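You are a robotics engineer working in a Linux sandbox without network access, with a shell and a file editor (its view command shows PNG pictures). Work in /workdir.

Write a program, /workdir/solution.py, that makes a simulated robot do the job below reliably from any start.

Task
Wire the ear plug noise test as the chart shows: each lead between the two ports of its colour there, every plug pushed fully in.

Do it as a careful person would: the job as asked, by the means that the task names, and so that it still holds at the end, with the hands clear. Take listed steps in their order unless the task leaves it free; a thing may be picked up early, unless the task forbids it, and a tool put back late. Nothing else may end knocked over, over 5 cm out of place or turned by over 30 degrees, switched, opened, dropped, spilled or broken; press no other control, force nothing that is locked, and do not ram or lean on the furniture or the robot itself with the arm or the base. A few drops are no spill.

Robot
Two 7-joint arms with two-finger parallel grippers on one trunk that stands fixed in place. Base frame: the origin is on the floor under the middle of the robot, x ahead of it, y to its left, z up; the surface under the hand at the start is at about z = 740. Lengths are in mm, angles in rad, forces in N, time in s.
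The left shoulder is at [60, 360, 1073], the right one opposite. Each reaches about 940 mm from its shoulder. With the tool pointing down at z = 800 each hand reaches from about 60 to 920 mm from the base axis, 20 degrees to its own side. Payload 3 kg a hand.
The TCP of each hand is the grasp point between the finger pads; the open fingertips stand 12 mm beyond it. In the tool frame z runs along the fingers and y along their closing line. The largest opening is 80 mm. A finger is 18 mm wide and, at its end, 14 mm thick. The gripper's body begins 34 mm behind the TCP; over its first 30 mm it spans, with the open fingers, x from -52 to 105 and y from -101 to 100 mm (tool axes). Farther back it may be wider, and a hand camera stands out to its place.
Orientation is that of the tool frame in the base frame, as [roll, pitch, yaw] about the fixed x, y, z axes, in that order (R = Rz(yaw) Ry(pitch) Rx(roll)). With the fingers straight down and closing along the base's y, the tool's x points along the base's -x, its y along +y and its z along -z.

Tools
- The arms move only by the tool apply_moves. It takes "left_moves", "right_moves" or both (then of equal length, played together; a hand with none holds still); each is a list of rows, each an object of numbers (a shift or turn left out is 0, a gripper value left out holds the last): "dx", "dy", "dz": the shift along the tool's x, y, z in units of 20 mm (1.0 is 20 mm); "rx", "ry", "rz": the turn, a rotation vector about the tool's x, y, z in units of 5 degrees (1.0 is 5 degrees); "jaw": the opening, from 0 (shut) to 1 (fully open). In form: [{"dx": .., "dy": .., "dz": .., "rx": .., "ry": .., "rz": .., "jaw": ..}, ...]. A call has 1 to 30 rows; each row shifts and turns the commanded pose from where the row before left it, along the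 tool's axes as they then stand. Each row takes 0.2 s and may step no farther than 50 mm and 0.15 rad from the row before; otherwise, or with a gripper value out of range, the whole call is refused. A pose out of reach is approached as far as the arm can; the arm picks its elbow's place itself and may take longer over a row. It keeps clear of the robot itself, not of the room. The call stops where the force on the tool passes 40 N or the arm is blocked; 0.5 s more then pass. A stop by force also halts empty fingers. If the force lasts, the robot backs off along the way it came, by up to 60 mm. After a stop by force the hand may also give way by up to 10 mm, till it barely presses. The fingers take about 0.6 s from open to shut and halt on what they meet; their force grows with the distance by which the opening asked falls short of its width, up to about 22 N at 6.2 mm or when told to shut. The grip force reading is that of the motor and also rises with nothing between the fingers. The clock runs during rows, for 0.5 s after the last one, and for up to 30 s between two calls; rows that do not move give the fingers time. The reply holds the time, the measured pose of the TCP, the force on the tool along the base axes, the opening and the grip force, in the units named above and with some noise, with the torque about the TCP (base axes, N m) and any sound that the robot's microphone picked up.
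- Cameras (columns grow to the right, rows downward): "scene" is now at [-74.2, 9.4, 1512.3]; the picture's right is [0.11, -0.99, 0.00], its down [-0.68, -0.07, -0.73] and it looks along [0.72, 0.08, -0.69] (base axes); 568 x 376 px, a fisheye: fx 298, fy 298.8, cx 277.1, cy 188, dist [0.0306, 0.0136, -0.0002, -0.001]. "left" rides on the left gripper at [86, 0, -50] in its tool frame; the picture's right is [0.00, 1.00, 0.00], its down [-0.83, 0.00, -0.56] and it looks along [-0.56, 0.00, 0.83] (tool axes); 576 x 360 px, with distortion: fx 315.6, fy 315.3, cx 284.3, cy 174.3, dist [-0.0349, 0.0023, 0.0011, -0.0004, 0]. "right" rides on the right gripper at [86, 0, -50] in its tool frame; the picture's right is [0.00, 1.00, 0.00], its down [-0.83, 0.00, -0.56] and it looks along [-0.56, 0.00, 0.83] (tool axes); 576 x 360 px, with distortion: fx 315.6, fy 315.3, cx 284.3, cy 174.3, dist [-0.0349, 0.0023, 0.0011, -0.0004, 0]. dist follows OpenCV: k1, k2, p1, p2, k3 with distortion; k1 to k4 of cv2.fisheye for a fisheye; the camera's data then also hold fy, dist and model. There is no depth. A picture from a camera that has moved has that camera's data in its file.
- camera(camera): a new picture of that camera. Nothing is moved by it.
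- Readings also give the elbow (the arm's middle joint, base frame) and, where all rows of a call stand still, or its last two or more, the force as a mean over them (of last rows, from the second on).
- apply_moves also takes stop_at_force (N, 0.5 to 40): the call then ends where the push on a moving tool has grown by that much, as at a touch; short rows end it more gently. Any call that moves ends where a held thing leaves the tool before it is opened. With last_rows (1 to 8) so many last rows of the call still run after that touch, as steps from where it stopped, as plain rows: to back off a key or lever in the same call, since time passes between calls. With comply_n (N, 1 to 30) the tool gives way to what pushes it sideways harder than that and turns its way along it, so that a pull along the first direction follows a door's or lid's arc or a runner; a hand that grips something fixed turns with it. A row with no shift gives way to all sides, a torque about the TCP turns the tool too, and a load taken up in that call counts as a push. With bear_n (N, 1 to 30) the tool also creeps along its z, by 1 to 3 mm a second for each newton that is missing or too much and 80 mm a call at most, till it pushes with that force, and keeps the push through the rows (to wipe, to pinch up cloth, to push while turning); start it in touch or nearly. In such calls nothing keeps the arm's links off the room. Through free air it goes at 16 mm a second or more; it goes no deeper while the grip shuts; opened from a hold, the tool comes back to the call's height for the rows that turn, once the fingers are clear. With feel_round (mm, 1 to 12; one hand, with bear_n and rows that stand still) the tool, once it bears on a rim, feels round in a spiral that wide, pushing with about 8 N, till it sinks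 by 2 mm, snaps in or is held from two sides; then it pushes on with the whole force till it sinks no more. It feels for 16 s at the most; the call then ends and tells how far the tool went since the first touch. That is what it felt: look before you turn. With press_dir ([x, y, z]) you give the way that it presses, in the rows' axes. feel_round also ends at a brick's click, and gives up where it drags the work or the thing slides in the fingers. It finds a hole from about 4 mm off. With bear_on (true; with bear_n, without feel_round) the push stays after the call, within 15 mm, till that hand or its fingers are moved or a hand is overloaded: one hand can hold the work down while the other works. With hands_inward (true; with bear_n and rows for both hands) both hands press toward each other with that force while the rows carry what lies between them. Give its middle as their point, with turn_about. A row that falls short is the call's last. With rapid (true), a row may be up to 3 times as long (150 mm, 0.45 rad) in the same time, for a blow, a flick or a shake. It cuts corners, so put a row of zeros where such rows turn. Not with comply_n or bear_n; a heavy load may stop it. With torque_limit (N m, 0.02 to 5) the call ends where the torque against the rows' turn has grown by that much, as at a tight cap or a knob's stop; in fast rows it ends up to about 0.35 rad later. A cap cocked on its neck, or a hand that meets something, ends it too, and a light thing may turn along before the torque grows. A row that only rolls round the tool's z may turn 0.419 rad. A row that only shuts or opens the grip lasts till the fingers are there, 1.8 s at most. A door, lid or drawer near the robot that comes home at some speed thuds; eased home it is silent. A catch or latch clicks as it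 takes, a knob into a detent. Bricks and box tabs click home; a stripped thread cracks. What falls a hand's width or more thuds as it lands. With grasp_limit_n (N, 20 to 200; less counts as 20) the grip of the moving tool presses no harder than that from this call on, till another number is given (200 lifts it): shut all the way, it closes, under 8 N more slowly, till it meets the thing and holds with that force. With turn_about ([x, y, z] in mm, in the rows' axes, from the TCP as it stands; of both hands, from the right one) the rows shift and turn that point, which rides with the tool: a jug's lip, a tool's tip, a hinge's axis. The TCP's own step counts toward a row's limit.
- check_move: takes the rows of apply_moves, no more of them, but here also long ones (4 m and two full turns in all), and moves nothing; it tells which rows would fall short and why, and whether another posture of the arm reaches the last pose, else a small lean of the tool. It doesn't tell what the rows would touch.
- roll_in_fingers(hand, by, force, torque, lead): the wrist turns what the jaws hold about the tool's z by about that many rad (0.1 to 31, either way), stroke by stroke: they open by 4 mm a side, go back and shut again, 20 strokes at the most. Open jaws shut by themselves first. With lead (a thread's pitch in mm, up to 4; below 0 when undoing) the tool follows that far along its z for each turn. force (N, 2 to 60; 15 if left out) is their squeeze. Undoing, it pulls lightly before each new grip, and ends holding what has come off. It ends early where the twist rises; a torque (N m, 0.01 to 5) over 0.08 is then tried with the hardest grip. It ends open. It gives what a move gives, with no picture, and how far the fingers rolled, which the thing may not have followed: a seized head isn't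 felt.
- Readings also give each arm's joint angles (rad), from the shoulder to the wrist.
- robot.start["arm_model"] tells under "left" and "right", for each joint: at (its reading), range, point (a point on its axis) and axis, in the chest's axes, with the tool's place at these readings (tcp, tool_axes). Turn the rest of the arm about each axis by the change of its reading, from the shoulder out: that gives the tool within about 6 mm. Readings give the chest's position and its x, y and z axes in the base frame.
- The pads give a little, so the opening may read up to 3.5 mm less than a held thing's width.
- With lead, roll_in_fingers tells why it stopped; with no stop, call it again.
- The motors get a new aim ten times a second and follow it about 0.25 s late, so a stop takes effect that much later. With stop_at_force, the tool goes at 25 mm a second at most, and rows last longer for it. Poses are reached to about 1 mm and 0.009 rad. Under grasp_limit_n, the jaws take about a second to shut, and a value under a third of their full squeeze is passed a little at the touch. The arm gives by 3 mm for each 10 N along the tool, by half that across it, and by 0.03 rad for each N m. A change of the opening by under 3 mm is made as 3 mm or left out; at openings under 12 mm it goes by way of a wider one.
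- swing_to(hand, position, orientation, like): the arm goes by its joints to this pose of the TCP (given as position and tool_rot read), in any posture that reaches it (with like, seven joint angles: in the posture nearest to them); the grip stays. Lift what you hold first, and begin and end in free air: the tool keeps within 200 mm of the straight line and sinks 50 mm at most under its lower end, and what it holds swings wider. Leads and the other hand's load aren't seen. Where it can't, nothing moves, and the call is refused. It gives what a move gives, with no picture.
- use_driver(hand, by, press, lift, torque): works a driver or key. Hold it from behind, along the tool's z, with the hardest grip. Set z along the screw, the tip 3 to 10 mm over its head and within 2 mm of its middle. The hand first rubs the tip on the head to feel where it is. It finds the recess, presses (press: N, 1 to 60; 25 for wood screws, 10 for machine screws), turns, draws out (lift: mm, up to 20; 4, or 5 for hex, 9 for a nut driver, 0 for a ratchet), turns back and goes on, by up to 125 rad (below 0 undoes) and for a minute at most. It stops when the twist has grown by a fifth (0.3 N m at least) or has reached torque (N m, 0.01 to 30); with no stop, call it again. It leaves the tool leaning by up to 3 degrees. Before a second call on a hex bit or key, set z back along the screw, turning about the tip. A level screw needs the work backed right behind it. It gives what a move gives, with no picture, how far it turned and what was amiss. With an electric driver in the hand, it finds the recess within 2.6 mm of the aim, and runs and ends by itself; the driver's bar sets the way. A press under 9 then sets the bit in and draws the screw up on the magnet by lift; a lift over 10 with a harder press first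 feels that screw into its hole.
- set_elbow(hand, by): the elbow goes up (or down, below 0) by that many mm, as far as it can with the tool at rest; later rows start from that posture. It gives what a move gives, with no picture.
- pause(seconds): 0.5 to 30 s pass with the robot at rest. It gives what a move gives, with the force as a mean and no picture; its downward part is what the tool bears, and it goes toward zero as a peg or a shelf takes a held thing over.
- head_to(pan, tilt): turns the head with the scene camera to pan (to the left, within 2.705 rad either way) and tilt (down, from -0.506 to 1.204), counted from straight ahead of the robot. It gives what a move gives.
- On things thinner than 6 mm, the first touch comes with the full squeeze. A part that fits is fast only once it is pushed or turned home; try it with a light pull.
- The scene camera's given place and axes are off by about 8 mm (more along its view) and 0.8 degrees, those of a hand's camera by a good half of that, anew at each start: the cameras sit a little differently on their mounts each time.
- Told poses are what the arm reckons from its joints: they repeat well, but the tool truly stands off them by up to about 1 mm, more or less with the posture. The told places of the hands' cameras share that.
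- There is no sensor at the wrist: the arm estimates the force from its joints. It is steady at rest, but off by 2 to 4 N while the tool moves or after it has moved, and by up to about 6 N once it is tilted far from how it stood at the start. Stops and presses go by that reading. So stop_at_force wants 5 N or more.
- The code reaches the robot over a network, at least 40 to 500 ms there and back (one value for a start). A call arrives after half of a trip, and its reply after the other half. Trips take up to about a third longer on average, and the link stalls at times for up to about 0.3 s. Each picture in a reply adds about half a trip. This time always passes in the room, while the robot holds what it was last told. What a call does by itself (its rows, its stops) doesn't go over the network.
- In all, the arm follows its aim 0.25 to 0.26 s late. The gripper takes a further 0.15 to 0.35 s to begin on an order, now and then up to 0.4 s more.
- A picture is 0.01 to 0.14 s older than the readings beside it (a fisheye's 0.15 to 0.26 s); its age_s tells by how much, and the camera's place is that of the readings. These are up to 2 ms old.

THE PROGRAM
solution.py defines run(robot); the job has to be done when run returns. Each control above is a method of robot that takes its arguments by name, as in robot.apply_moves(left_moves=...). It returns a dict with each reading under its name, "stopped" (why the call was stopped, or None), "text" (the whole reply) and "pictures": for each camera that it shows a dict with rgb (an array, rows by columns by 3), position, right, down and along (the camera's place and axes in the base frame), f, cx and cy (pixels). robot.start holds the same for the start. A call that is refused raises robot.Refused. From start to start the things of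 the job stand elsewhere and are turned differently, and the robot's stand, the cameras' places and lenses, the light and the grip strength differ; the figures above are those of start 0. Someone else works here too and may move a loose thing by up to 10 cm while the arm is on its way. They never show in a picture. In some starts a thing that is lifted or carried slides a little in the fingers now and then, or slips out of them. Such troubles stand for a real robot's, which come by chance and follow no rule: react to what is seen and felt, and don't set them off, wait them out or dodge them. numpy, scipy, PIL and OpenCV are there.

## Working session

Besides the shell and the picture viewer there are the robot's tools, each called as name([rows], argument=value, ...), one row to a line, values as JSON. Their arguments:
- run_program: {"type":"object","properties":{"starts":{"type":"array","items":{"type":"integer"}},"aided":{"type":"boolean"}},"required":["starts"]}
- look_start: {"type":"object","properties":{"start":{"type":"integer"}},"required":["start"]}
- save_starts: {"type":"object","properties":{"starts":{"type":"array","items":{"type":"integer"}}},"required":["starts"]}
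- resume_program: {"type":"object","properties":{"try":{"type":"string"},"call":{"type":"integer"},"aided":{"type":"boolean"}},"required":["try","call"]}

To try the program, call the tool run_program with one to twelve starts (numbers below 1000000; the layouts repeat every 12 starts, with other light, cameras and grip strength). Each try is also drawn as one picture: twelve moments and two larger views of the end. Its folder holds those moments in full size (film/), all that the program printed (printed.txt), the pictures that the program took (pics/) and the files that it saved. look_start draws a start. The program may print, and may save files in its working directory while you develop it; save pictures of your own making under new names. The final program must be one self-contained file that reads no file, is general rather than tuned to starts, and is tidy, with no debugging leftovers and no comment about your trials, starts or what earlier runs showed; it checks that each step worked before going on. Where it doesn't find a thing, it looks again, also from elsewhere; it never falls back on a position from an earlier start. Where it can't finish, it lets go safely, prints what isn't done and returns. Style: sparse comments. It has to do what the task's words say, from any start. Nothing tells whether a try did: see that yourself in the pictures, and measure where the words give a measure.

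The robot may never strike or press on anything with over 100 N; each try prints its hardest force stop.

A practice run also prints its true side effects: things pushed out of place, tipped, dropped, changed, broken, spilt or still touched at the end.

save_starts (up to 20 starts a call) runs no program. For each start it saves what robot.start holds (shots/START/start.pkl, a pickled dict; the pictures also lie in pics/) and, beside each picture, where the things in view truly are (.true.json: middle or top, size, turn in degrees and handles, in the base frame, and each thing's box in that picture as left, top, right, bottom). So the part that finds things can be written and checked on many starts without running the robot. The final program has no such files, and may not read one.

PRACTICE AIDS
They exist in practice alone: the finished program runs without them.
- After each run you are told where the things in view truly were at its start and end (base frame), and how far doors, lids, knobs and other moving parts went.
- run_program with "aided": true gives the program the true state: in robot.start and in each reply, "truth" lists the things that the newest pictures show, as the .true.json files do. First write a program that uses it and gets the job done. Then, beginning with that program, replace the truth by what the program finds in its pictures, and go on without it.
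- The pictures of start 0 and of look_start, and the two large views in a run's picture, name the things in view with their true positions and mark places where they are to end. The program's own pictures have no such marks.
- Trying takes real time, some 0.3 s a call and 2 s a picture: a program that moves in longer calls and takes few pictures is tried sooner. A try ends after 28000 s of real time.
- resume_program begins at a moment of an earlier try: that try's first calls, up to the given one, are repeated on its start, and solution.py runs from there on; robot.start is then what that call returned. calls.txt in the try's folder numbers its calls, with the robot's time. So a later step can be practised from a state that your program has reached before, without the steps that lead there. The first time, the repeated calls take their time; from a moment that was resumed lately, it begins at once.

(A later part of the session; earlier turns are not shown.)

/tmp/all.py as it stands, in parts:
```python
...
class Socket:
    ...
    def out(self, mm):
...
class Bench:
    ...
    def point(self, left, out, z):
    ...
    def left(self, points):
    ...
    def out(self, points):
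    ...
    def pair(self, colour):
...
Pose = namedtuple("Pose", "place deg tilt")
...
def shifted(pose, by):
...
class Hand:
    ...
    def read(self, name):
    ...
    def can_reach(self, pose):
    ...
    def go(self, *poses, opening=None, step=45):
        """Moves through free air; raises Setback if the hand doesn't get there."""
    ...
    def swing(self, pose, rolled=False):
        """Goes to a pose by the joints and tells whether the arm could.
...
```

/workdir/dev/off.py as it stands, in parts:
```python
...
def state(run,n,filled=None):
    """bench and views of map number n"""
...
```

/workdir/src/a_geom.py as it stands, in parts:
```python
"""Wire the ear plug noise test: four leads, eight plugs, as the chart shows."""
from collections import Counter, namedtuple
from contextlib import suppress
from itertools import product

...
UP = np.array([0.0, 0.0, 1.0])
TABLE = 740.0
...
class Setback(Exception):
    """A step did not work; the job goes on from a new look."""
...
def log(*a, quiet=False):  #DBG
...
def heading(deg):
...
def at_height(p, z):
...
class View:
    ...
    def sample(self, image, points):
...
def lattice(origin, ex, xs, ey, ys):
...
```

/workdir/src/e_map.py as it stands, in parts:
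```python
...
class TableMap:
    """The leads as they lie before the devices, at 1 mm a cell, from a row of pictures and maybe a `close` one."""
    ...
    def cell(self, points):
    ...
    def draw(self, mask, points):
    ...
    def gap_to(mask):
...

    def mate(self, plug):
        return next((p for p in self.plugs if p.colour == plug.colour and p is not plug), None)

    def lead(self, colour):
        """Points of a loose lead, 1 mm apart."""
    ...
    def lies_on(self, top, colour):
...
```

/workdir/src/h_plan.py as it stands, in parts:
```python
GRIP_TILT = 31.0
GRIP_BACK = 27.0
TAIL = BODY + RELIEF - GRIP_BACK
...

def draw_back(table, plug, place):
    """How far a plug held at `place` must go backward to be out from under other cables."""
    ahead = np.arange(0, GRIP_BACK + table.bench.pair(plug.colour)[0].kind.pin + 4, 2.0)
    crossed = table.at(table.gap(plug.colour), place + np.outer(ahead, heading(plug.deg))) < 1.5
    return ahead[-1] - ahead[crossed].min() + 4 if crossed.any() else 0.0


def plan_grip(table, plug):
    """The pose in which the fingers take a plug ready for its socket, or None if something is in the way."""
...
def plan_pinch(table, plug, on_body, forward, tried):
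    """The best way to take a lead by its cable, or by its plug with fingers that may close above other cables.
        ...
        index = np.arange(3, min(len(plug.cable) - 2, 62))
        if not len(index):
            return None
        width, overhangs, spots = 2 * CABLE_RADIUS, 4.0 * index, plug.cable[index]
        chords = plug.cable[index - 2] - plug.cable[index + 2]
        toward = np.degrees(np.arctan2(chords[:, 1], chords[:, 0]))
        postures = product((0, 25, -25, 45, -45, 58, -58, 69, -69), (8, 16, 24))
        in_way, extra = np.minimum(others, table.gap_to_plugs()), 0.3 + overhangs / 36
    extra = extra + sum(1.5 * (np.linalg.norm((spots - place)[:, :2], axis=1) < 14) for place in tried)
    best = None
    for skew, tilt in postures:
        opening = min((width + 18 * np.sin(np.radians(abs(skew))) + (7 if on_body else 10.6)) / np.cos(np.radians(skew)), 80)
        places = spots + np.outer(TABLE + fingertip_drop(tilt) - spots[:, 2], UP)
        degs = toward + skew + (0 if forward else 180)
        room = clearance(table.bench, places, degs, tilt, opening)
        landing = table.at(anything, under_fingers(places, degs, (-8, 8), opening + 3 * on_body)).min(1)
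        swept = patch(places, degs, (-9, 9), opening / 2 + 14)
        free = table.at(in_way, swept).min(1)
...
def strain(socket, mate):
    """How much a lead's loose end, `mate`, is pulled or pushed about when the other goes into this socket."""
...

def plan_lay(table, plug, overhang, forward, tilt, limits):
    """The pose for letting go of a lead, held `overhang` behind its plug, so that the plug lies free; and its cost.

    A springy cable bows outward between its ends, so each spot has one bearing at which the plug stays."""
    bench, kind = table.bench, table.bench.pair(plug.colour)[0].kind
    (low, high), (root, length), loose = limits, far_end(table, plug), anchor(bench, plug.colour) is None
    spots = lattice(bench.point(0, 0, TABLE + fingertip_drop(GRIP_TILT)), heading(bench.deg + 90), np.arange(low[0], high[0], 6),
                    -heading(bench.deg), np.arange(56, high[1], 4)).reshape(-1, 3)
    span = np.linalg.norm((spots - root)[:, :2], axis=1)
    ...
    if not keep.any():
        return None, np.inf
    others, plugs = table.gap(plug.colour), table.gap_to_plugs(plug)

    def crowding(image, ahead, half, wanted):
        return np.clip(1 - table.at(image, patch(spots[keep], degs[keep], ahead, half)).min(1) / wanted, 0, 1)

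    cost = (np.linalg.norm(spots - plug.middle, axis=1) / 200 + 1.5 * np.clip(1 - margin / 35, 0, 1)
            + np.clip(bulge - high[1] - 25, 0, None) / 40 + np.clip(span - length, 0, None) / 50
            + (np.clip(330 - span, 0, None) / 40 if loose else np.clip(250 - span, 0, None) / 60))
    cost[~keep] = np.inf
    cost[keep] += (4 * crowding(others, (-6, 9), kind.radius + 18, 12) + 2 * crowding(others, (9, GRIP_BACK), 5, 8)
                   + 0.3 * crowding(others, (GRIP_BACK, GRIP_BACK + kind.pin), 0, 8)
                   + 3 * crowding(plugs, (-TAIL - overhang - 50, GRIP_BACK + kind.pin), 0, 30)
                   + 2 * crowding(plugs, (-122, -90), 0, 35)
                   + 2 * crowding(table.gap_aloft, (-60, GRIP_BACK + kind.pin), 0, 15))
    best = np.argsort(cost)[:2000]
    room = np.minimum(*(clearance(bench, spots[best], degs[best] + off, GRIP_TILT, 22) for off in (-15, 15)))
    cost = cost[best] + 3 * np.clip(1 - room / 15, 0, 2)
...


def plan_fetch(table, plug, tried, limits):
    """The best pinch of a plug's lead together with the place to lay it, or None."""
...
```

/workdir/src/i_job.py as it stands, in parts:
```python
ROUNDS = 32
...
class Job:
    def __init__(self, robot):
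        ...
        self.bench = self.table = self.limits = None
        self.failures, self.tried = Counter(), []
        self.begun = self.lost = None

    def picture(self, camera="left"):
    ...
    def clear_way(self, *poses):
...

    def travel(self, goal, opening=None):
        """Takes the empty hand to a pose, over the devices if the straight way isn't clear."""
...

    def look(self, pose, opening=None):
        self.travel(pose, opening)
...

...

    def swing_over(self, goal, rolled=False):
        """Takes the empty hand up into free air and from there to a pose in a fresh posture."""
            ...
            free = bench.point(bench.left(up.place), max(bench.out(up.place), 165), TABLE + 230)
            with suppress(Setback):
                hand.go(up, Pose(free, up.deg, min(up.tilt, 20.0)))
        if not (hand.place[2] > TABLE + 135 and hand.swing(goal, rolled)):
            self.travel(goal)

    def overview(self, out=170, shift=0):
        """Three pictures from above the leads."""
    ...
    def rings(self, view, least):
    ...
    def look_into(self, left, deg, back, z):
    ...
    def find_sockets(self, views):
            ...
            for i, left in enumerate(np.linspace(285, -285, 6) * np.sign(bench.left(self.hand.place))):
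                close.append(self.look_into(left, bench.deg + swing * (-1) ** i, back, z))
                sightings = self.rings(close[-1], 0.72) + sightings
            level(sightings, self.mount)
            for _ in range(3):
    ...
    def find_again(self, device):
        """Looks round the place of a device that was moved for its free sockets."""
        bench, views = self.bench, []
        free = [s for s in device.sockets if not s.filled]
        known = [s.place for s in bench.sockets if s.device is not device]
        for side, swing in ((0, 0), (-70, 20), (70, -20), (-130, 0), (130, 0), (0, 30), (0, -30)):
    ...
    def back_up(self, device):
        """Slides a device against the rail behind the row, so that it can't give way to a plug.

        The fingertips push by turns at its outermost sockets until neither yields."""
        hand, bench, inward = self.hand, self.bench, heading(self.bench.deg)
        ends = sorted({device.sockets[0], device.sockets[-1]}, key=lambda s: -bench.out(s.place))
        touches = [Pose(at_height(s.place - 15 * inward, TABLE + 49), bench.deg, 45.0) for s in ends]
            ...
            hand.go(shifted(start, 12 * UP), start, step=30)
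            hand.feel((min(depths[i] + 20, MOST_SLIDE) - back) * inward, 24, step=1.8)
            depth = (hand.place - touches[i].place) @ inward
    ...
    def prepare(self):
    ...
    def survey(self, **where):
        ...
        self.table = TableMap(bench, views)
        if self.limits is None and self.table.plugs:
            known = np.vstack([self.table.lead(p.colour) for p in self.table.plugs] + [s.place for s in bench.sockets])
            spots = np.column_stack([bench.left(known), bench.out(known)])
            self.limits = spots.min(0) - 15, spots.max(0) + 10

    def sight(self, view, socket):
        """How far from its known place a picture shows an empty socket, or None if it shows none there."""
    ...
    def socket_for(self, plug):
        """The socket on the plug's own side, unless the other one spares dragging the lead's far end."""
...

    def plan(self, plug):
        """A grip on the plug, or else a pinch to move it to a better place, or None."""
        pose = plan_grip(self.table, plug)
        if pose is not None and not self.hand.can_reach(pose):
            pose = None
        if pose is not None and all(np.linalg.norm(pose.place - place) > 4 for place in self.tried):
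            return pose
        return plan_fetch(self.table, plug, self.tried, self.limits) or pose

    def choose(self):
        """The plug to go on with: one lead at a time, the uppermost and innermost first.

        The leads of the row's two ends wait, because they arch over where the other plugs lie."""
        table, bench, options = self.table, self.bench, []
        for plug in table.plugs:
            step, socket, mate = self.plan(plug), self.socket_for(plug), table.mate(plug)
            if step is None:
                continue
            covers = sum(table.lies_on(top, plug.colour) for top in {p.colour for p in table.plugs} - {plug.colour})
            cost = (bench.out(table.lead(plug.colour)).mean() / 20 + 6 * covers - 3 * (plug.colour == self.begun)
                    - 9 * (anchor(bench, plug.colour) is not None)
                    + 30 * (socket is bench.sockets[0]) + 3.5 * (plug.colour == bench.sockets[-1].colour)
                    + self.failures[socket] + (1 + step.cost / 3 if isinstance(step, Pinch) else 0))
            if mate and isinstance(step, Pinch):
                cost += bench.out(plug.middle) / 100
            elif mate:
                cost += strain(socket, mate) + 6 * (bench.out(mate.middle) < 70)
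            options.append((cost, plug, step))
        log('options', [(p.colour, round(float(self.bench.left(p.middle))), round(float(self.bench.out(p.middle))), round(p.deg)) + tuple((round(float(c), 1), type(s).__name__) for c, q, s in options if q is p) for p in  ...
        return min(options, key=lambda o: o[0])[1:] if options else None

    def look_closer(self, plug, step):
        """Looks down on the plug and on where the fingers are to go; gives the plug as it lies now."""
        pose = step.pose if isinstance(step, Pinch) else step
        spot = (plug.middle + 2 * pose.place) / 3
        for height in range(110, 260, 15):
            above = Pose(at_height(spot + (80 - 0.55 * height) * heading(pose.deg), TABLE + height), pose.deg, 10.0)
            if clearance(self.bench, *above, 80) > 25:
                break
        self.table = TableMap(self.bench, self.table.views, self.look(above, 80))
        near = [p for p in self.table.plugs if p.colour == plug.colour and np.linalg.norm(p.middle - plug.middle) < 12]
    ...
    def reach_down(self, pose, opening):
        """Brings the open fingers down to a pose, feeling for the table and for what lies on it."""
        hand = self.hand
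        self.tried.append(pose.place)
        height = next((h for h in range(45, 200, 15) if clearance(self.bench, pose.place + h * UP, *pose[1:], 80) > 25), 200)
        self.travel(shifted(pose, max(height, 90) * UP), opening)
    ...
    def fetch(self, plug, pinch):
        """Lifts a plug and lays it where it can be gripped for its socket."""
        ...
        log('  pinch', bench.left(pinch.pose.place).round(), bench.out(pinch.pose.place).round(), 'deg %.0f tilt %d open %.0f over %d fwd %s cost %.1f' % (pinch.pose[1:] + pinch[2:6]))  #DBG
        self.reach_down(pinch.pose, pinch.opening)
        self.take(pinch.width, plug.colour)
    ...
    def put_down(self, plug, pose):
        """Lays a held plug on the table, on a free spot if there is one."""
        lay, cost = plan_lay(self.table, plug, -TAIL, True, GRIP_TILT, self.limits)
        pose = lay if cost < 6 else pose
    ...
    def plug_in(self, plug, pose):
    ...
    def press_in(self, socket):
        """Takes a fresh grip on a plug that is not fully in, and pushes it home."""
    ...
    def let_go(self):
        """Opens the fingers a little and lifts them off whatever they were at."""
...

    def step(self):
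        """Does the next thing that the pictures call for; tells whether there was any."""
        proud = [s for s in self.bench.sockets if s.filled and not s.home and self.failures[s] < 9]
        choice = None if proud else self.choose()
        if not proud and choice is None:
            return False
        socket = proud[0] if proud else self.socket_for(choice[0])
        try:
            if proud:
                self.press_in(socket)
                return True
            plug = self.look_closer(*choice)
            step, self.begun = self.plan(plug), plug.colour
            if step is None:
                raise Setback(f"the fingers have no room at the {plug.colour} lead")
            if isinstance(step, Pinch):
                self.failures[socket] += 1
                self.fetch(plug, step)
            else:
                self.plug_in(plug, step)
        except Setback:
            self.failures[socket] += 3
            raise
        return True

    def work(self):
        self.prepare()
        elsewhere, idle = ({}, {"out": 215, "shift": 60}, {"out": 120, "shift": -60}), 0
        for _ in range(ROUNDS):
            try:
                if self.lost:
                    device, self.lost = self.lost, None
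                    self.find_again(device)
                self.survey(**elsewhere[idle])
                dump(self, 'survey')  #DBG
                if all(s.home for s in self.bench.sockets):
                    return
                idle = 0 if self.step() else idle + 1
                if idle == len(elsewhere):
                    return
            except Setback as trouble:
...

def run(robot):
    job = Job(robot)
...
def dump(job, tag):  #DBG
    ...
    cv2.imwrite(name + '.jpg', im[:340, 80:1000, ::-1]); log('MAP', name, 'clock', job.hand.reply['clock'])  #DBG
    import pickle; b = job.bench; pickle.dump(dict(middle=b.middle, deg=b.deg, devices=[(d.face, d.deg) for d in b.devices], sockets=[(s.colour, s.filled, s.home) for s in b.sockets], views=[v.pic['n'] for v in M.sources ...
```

View /tmp/m.png

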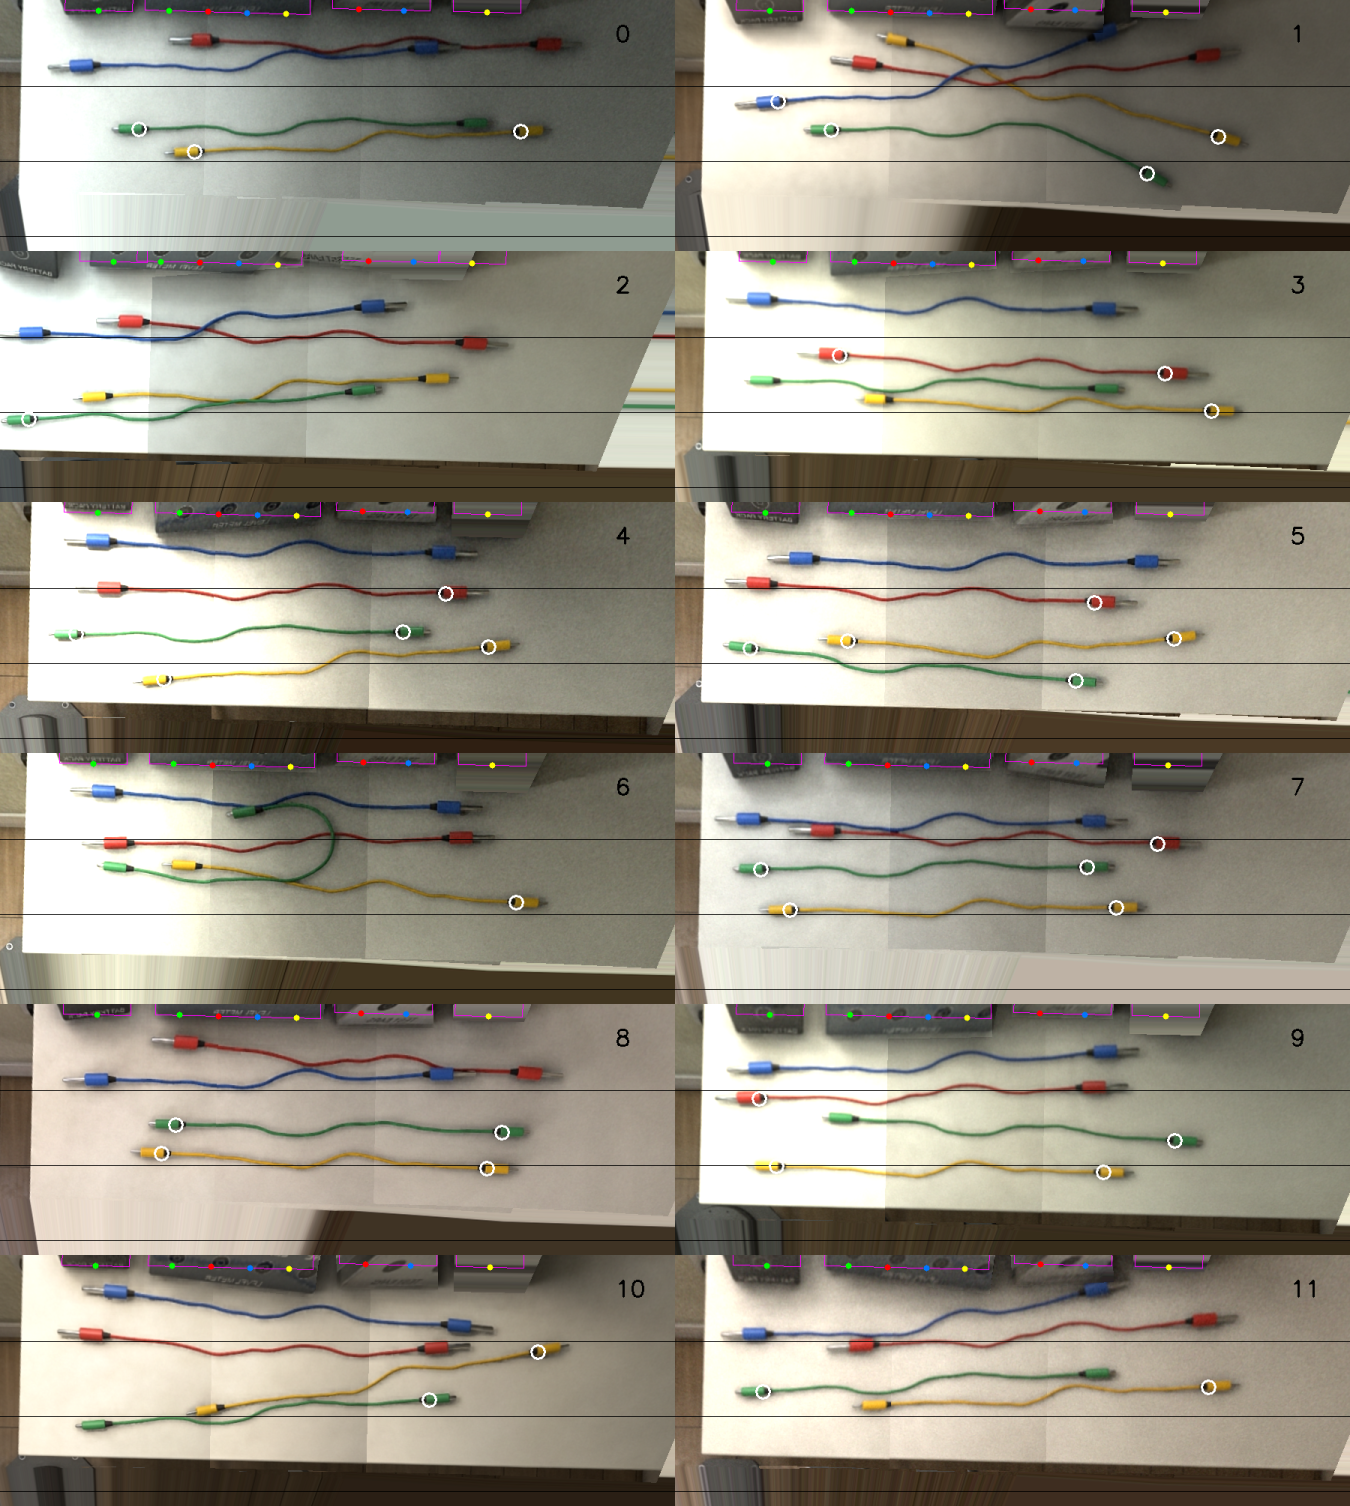

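```bash
cd /workdir && python3 - <<'EOF'
def sub(f,a,b,n=1):
    s=open('src/'+f).read(); assert s.count(a)>=1,(f,a); assert n==0 or s.count(a)==n,(f,a,s.count(a)); open('src/'+f,'w').write(s.replace(a,b))
def between(f,a,b,new):
    s=open('src/'+f).read(); i=s.index(a); j=s.index(b,i); open('src/'+f,'w').write(s[:i]+new+s[j:])
sub('a_geom.py','from collections import Counter, namedtuple\nfrom contextlib import suppress\n','from collections import Counter, defaultdict, namedtuple\nfrom contextlib import suppress\nfrom copy import copy, deepcopy\n')
sub('e_map.py','''    def mate(self, plug):
''','''    def limits(self):
        """The least and the greatest (left, out) for laying a plug: somewhat beyond the leads, but short of the table's edges."""
        cells = self.cell(np.vstack([self.lead(p.colour) for p in self.plugs] + [s.out(60) for s in self.bench.sockets]))
        (near, inner), (far, outer) = cells.min(0).astype(int), cells.max(0).astype(int)
        shades = np.array([view.sample(view.log, self.points) for view in self.sources])

        def steps(axis):
            contrast = np.abs(ndimage.correlate1d(shades, np.repeat([0.25, 0, -0.25], [4, 9, 4]), axis))
            return np.where(self.seen, np.take_along_axis(contrast, self.source[None], 0)[0], 1)

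        def room(profile, most):
            return np.argmax(np.append(profile[10:most], 1) > 0.25)

        front, ends = np.percentile(steps(1)[:, near:far], 70, 1), np.percentile(steps(2)[inner + 40:outer], 70, 0)
        return (self.corner + (near - room(ends[near::-1], 70), inner),
                self.corner + (far + room(ends[far:], 150), outer + room(front[outer:], 70)))

    def with_legs(self, colour):
        """The map as it will be once a lead hangs from both its sockets."""
        table, legs = copy(self), np.zeros(self.seen.shape, np.uint8)
        table.bench = deepcopy(self.bench)
        for socket in table.bench.pair(colour):
            socket.filled, deg = True, socket.device.deg
            self.draw(legs, lattice(socket.place, heading(deg + 90), [-10, 10], -heading(deg), [0, 135]).reshape(-1, 3))
        gap = self.gap_to(legs > 0)
        table.gap_aloft, table.gaps = np.minimum(self.gap_aloft, gap), {**self.gaps, colour: np.minimum(self.gaps[colour], gap)}
        return table

    def mate(self, plug):
''')
f='h_plan.py'
sub(f,'def plan_lay(table, plug, overhang, forward, tilt, limits):','def plan_lay(table, plug, overhang, forward, tilt, limits, tried):')
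sub(f,'''    extra = extra + sum(1.5 * (np.linalg.norm((spots - place)[:, :2], axis=1) < 14) for place in tried)
''','''    extra = extra + 1.5 * times_tried(spots, tried, 14)
''')
sub(f,'''def draw_back(table''','''def times_tried(spots, tried, radius):
    return sum(np.linalg.norm((spots - place)[..., :2], axis=-1) < radius for place in tried)


def draw_back(table''')
sub(f,'''np.clip(span - length, 0, None) / 50
''','''np.clip(span - length, 0, None) / 50
            + 2 * times_tried(spots, tried, 25)
''')
sub(f,'+ 2 * crowding(plugs, (-122, -90), 0, 35)','+ 5 * crowding(plugs, (-122, -90), 0, 42)')
sub(f,'+ 2 * crowding(table.gap_aloft, (-60, GRIP_BACK + kind.pin), 0, 15))','+ 4 * crowding(table.gap_aloft, (-60, GRIP_BACK + kind.pin), 0, 20))')
s=open('src/'+f).read(); i=s.index('def plan_fetch(')
open('src/'+f,'w').write(s[:i]+'''def pinches(table, plug, tried):
    options = (plan_pinch(table, plug, on_body, forward, tried) for on_body, forward in product((True, False), repeat=2))
    return [pinch for pinch in options if pinch is not None]


def plan_fetch(table, later, plug, limits, tried):
    """The best pinch of a plug's lead, with the place to lay it so that it is free in the map `later`; or None."""
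    options = []
    for pinch in pinches(table, plug, tried):
        if all(pinch.cost < o.cost - 0.5 for o in options):
            lay, cost = plan_lay(later, plug, pinch.overhang, pinch.forward, min(pinch.pose.tilt, 8), limits, tried)
            options.append(pinch._replace(lay=lay, cost=pinch.cost + cost))
    return min((o for o in options if np.isfinite(o.cost)), key=lambda o: o.cost, default=None)


def shut_in(table, later, plug):
    """Whether a plug is much harder to get at in the map `later` than it is now."""
    if table.bench.out(plug.middle) > 150 or plan_grip(later, plug) is not None:
        return False
    now, then = (min((pinch.cost for pinch in pinches(t, plug, [])), default=np.inf) for t in (table, later))
    log('  shut in?', plug.colour, table.bench.left(plug.middle).round(), '%.1f %.1f' % (now, then))  #DBG
    return then > max(now + 1, 3)
''')

f='i_job.py'
sub(f,'''        self.failures, self.tried = Counter(), []
        self.begun = self.lost = None''','''        self.failures, self.presses, self.tried = Counter(), Counter(), defaultdict(list)
        self.wiring = self.lost = None''')
between(f,'    def travel(self','    def look(self','''    def pass_to(self, goal, opening=None):
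        """Takes the empty hand to a pose, over the devices if the straight way isn't clear."""
        here, way = self.hand.pose, []
        if here.place[2] < TABLE + 100:
            here = shifted(here, UP * (TABLE + 100 - here.place[2]))
            self.hand.go(here)
        if not self.clear_way(here, goal):
            way = [p._replace(place=at_height(p.place, max(p.place[2], TABLE + 200))) for p in (here, goal)]
        self.hand.go(*way, goal, opening=opening)

    def free_air(self, pose):
        place = self.bench.point(self.bench.left(pose.place), max(self.bench.out(pose.place), 165), TABLE + 230)
        return Pose(place, pose.deg, min(pose.tilt, 20.0))

    def swing_over(self, goal, rolled=False):
        """Takes the empty hand up into free air and from there to a pose in a fresh posture."""
        hand = self.hand
        if hand.place[2] < TABLE + 200:
            up = hand.pose._replace(place=at_height(hand.place, max(hand.place[2], TABLE + 115)))
            with suppress(Setback):
                hand.go(up, self.free_air(up))
        if not (hand.place[2] > TABLE + 135 and hand.swing(goal, rolled)):
            self.pass_to(goal)

    def travel(self, goal, opening=None):
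        try:
            self.pass_to(goal, opening)
        except Setback:
            log('  STALL in travel')  #DBG
            self.swing_over(self.free_air(goal))
            self.pass_to(goal, opening)

''')
s=open('src/'+f).read(); i=s.rindex('    def swing_over('); j=s.index('    def overview(',i); open('src/'+f,'w').write(s[:i]+s[j:])
sub(f,'''                close.append(self.look_into(left, bench.deg + swing * (-1) ** i, back, z))
                sightings = self.rings(close[-1], 0.72) + sightings
''','''                with suppress(Setback):
                    close.append(self.look_into(left, bench.deg + swing * (-1) ** i, back, z))
                    sightings = self.rings(close[-1], 0.72) + sightings
''')
sub(f,'''        The fingertips push by turns at its outermost sockets until neither yields."""''','''        The fingertips push by turns at its outermost free sockets until neither yields."""''')
sub(f,'''        ends = sorted({device.sockets[0], device.sockets[-1]}, key''','''        free = [s for s in device.sockets if not s.filled]
        ends = sorted({free[0], free[-1]}, key''')
sub(f,'inward, 24, step=1.8)','inward, 21, step=1.5)')
between(f,'        if self.limits is None and self.table.plugs:','    def sight(','''        if self.limits is None and self.table.plugs:
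            self.limits = self.table.limits()
            log('limits', self.limits)  #DBG

''')
between(f,'    def plan(self, plug):','    def look_closer(','''    def plan(self, plug):
        """A grip on the plug, or else a pinch to move it to a better place, or None."""
        table, tried = self.table, self.tried[plug.colour]
        if plug.colour != self.wiring:
            return plan_fetch(table, table.with_legs(self.wiring), plug, self.limits, tried)
        pose = plan_grip(table, plug)
        if pose is not None and not self.hand.can_reach(pose):
            pose = None
        if pose is not None and not times_tried(pose.place, tried, 4):
            return pose
        return plan_fetch(table, table, plug, self.limits, tried) or pose

    def covers(self, colour):
        return sum(self.table.lies_on(top, colour) for top in {p.colour for p in self.table.plugs} - {colour})

    def turn(self, colour):
        """Leads are wired one at a time, the innermost and uppermost first; the plug of the row's far end comes last."""
        free = [s for s in self.bench.pair(colour) if not s.filled]
        depth = self.bench.out(self.table.lead(colour)).mean() + 50 * self.covers(colour)
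        return free == self.bench.sockets[:1], len(free), colour != self.wiring, depth

    def effort(self, plug, step):
        bench, socket, mate = self.bench, self.socket_for(plug), self.table.mate(plug)
        cost = self.failures[socket] + 12 * (socket is bench.sockets[0])
        if isinstance(step, Pinch):
            return cost + 1 + step.cost / 3 + (bench.out(plug.middle) / 100 if mate else 0)
        return cost + (strain(socket, mate) + 6 * (bench.out(mate.middle) < 70) if mate else 0)

    def choose(self):
        """The plug to go on with and what to do with it: first come those that the next lead would shut in."""
        table = self.table
        log('options', [(p.colour[0], round(float(self.bench.left(p.middle))), round(float(self.bench.out(p.middle))), round(p.deg), self.covers(p.colour)) for p in table.plugs])  #DBG
        for self.wiring in sorted({p.colour for p in table.plugs}, key=self.turn):
            later = table.with_legs(self.wiring)
            others = [p for p in table.plugs if p.colour != self.wiring and len(self.tried[p.colour]) < 5]
            for plug in sorted(others, key=lambda p: self.covers(p.colour)):
                step = self.plan(plug) if shut_in(table, later, plug) else None
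                if step is not None:
                    return plug, step
            options = [(p, self.plan(p)) for p in table.plugs if p.colour == self.wiring]
            options = [(plug, step) for plug, step in options if step is not None]
            if options:
                return min(options, key=lambda option: self.effort(*option))
        return None

''')
sub(f,'''        self.tried.append(pose.place)
''','')
sub(f,'''        self.reach_down(pinch.pose, pinch.opening)''','''        self.reach_down(pinch.pose, pinch.opening)''')
sub(f,'plan_lay(self.table, plug, -TAIL, True, GRIP_TILT, self.limits)','plan_lay(self.table, plug, -TAIL, True, GRIP_TILT, self.limits, [])')
between(f,'    def step(self):','def run(robot)','''    def step(self):
        """Does the next thing that the pictures call for; tells whether there was any."""
        for socket in self.bench.sockets:
            if socket.filled and not socket.home and self.presses[socket] < 5:
                self.presses[socket] += 1
                self.press_in(socket)
                return True
        choice = self.choose()
        if choice is None:
            return False
        socket = self.socket_for(choice[0])
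        try:
            plug = self.look_closer(*choice)
            step = self.plan(plug)
            if step is None:
                raise Setback(f"the fingers have no room at the {plug.colour} lead")
            if isinstance(step, Pinch):
                self.failures[socket] += 1
                self.tried[plug.colour].append(step.pose.place)
                self.fetch(plug, step)
            else:
                self.tried[plug.colour].append(step.place)
                self.plug_in(plug, step)
        except Setback:
            self.failures[socket] += 3
            raise
        return True

    def recover(self, device):
        """Finds a device that has moved, and sets it against the rail again if it came forward."""
        before = [self.bench.out(s.place) for s in device.sockets]
        self.find_again(device)
        if np.max([self.bench.out(s.place) for s in device.sockets] - np.array(before)) > 3:
            self.lost = device
            self.back_up(device)
            self.find_again(device)
        self.lost = None

    def work(self):
        self.prepare()
        elsewhere, idle = ({}, {"out": 215, "shift": 60}, {"out": 120, "shift": -60}), 0
        for _ in range(ROUNDS):
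            try:
                if self.lost:
                    device, self.lost = self.lost, None
                    self.recover(device)
                self.survey(**elsewhere[idle])
                dump(self, 'survey')  #DBG
                if all(s.home for s in self.bench.sockets):
                    return
                idle = 0 if self.step() else idle + 1
                if idle == len(elsewhere):
                    return
            except Setback as trouble:
                print("Setback:", trouble)
                log('SETBACK', trouble); self.picture()  #DBG
                with suppress(Setback):
                    self.let_go()
        self.swing_over(self.free_air(self.hand.pose))


''')
sub(f,'tried=job.tried)','tried=dict(job.tried), wiring=job.wiring)')
EOF
cat > dev/t26.py <<'EOF'
exec(open('dev/off.py').read())
for run in ['016_start12','016_start16','016_start17','016_start18','018_start22','018_start30','019_start34','019_start40','019_start42']:
    b,views,st=state(run,1); M=TableMap(b,views); print(run,st['limits'],M.limits())
EOF
python3 dev/t26.py
```

```text
016_start12 (array([-296.2,  -19. ]), array([347.6, 194.1])) (array([-342.,   34.]), array([477., 236.]))
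016_start16 (array([-312.5,  -27.9]), array([286.2, 218.9])) (array([-331.,   19.]), array([416., 223.]))
016_start17 (array([-316. ,  -19.5]), array([297.1, 224.2])) (array([-336.,   46.]), array([427., 231.]))
016_start18 (array([-281.6,  -26.9]), array([327. , 174.9])) (array([-328.,   30.]), array([457., 224.]))
018_start22 (array([-291.8,  -29.4]), array([338.7, 207.9])) (array([-339.,   24.]), array([466., 232.]))
018_start30 (array([-280.9,  -18.5]), array([320.5, 191.6])) (array([-329.,   36.]), array([449., 239.]))
019_start34 (array([-289.7,  -18.5]), array([341.7, 217.8])) (array([-333.,   49.]), array([463., 240.]))
019_start40 (array([-315.7,  -18.4]), array([282.4, 231.2])) (array([-333.,   37.]), array([412., 236.]))
019_start42 (array([-282.2,  -18.9]), array([323. , 193.7])) (array([-331.,   37.]), array([452., 240.]))
```

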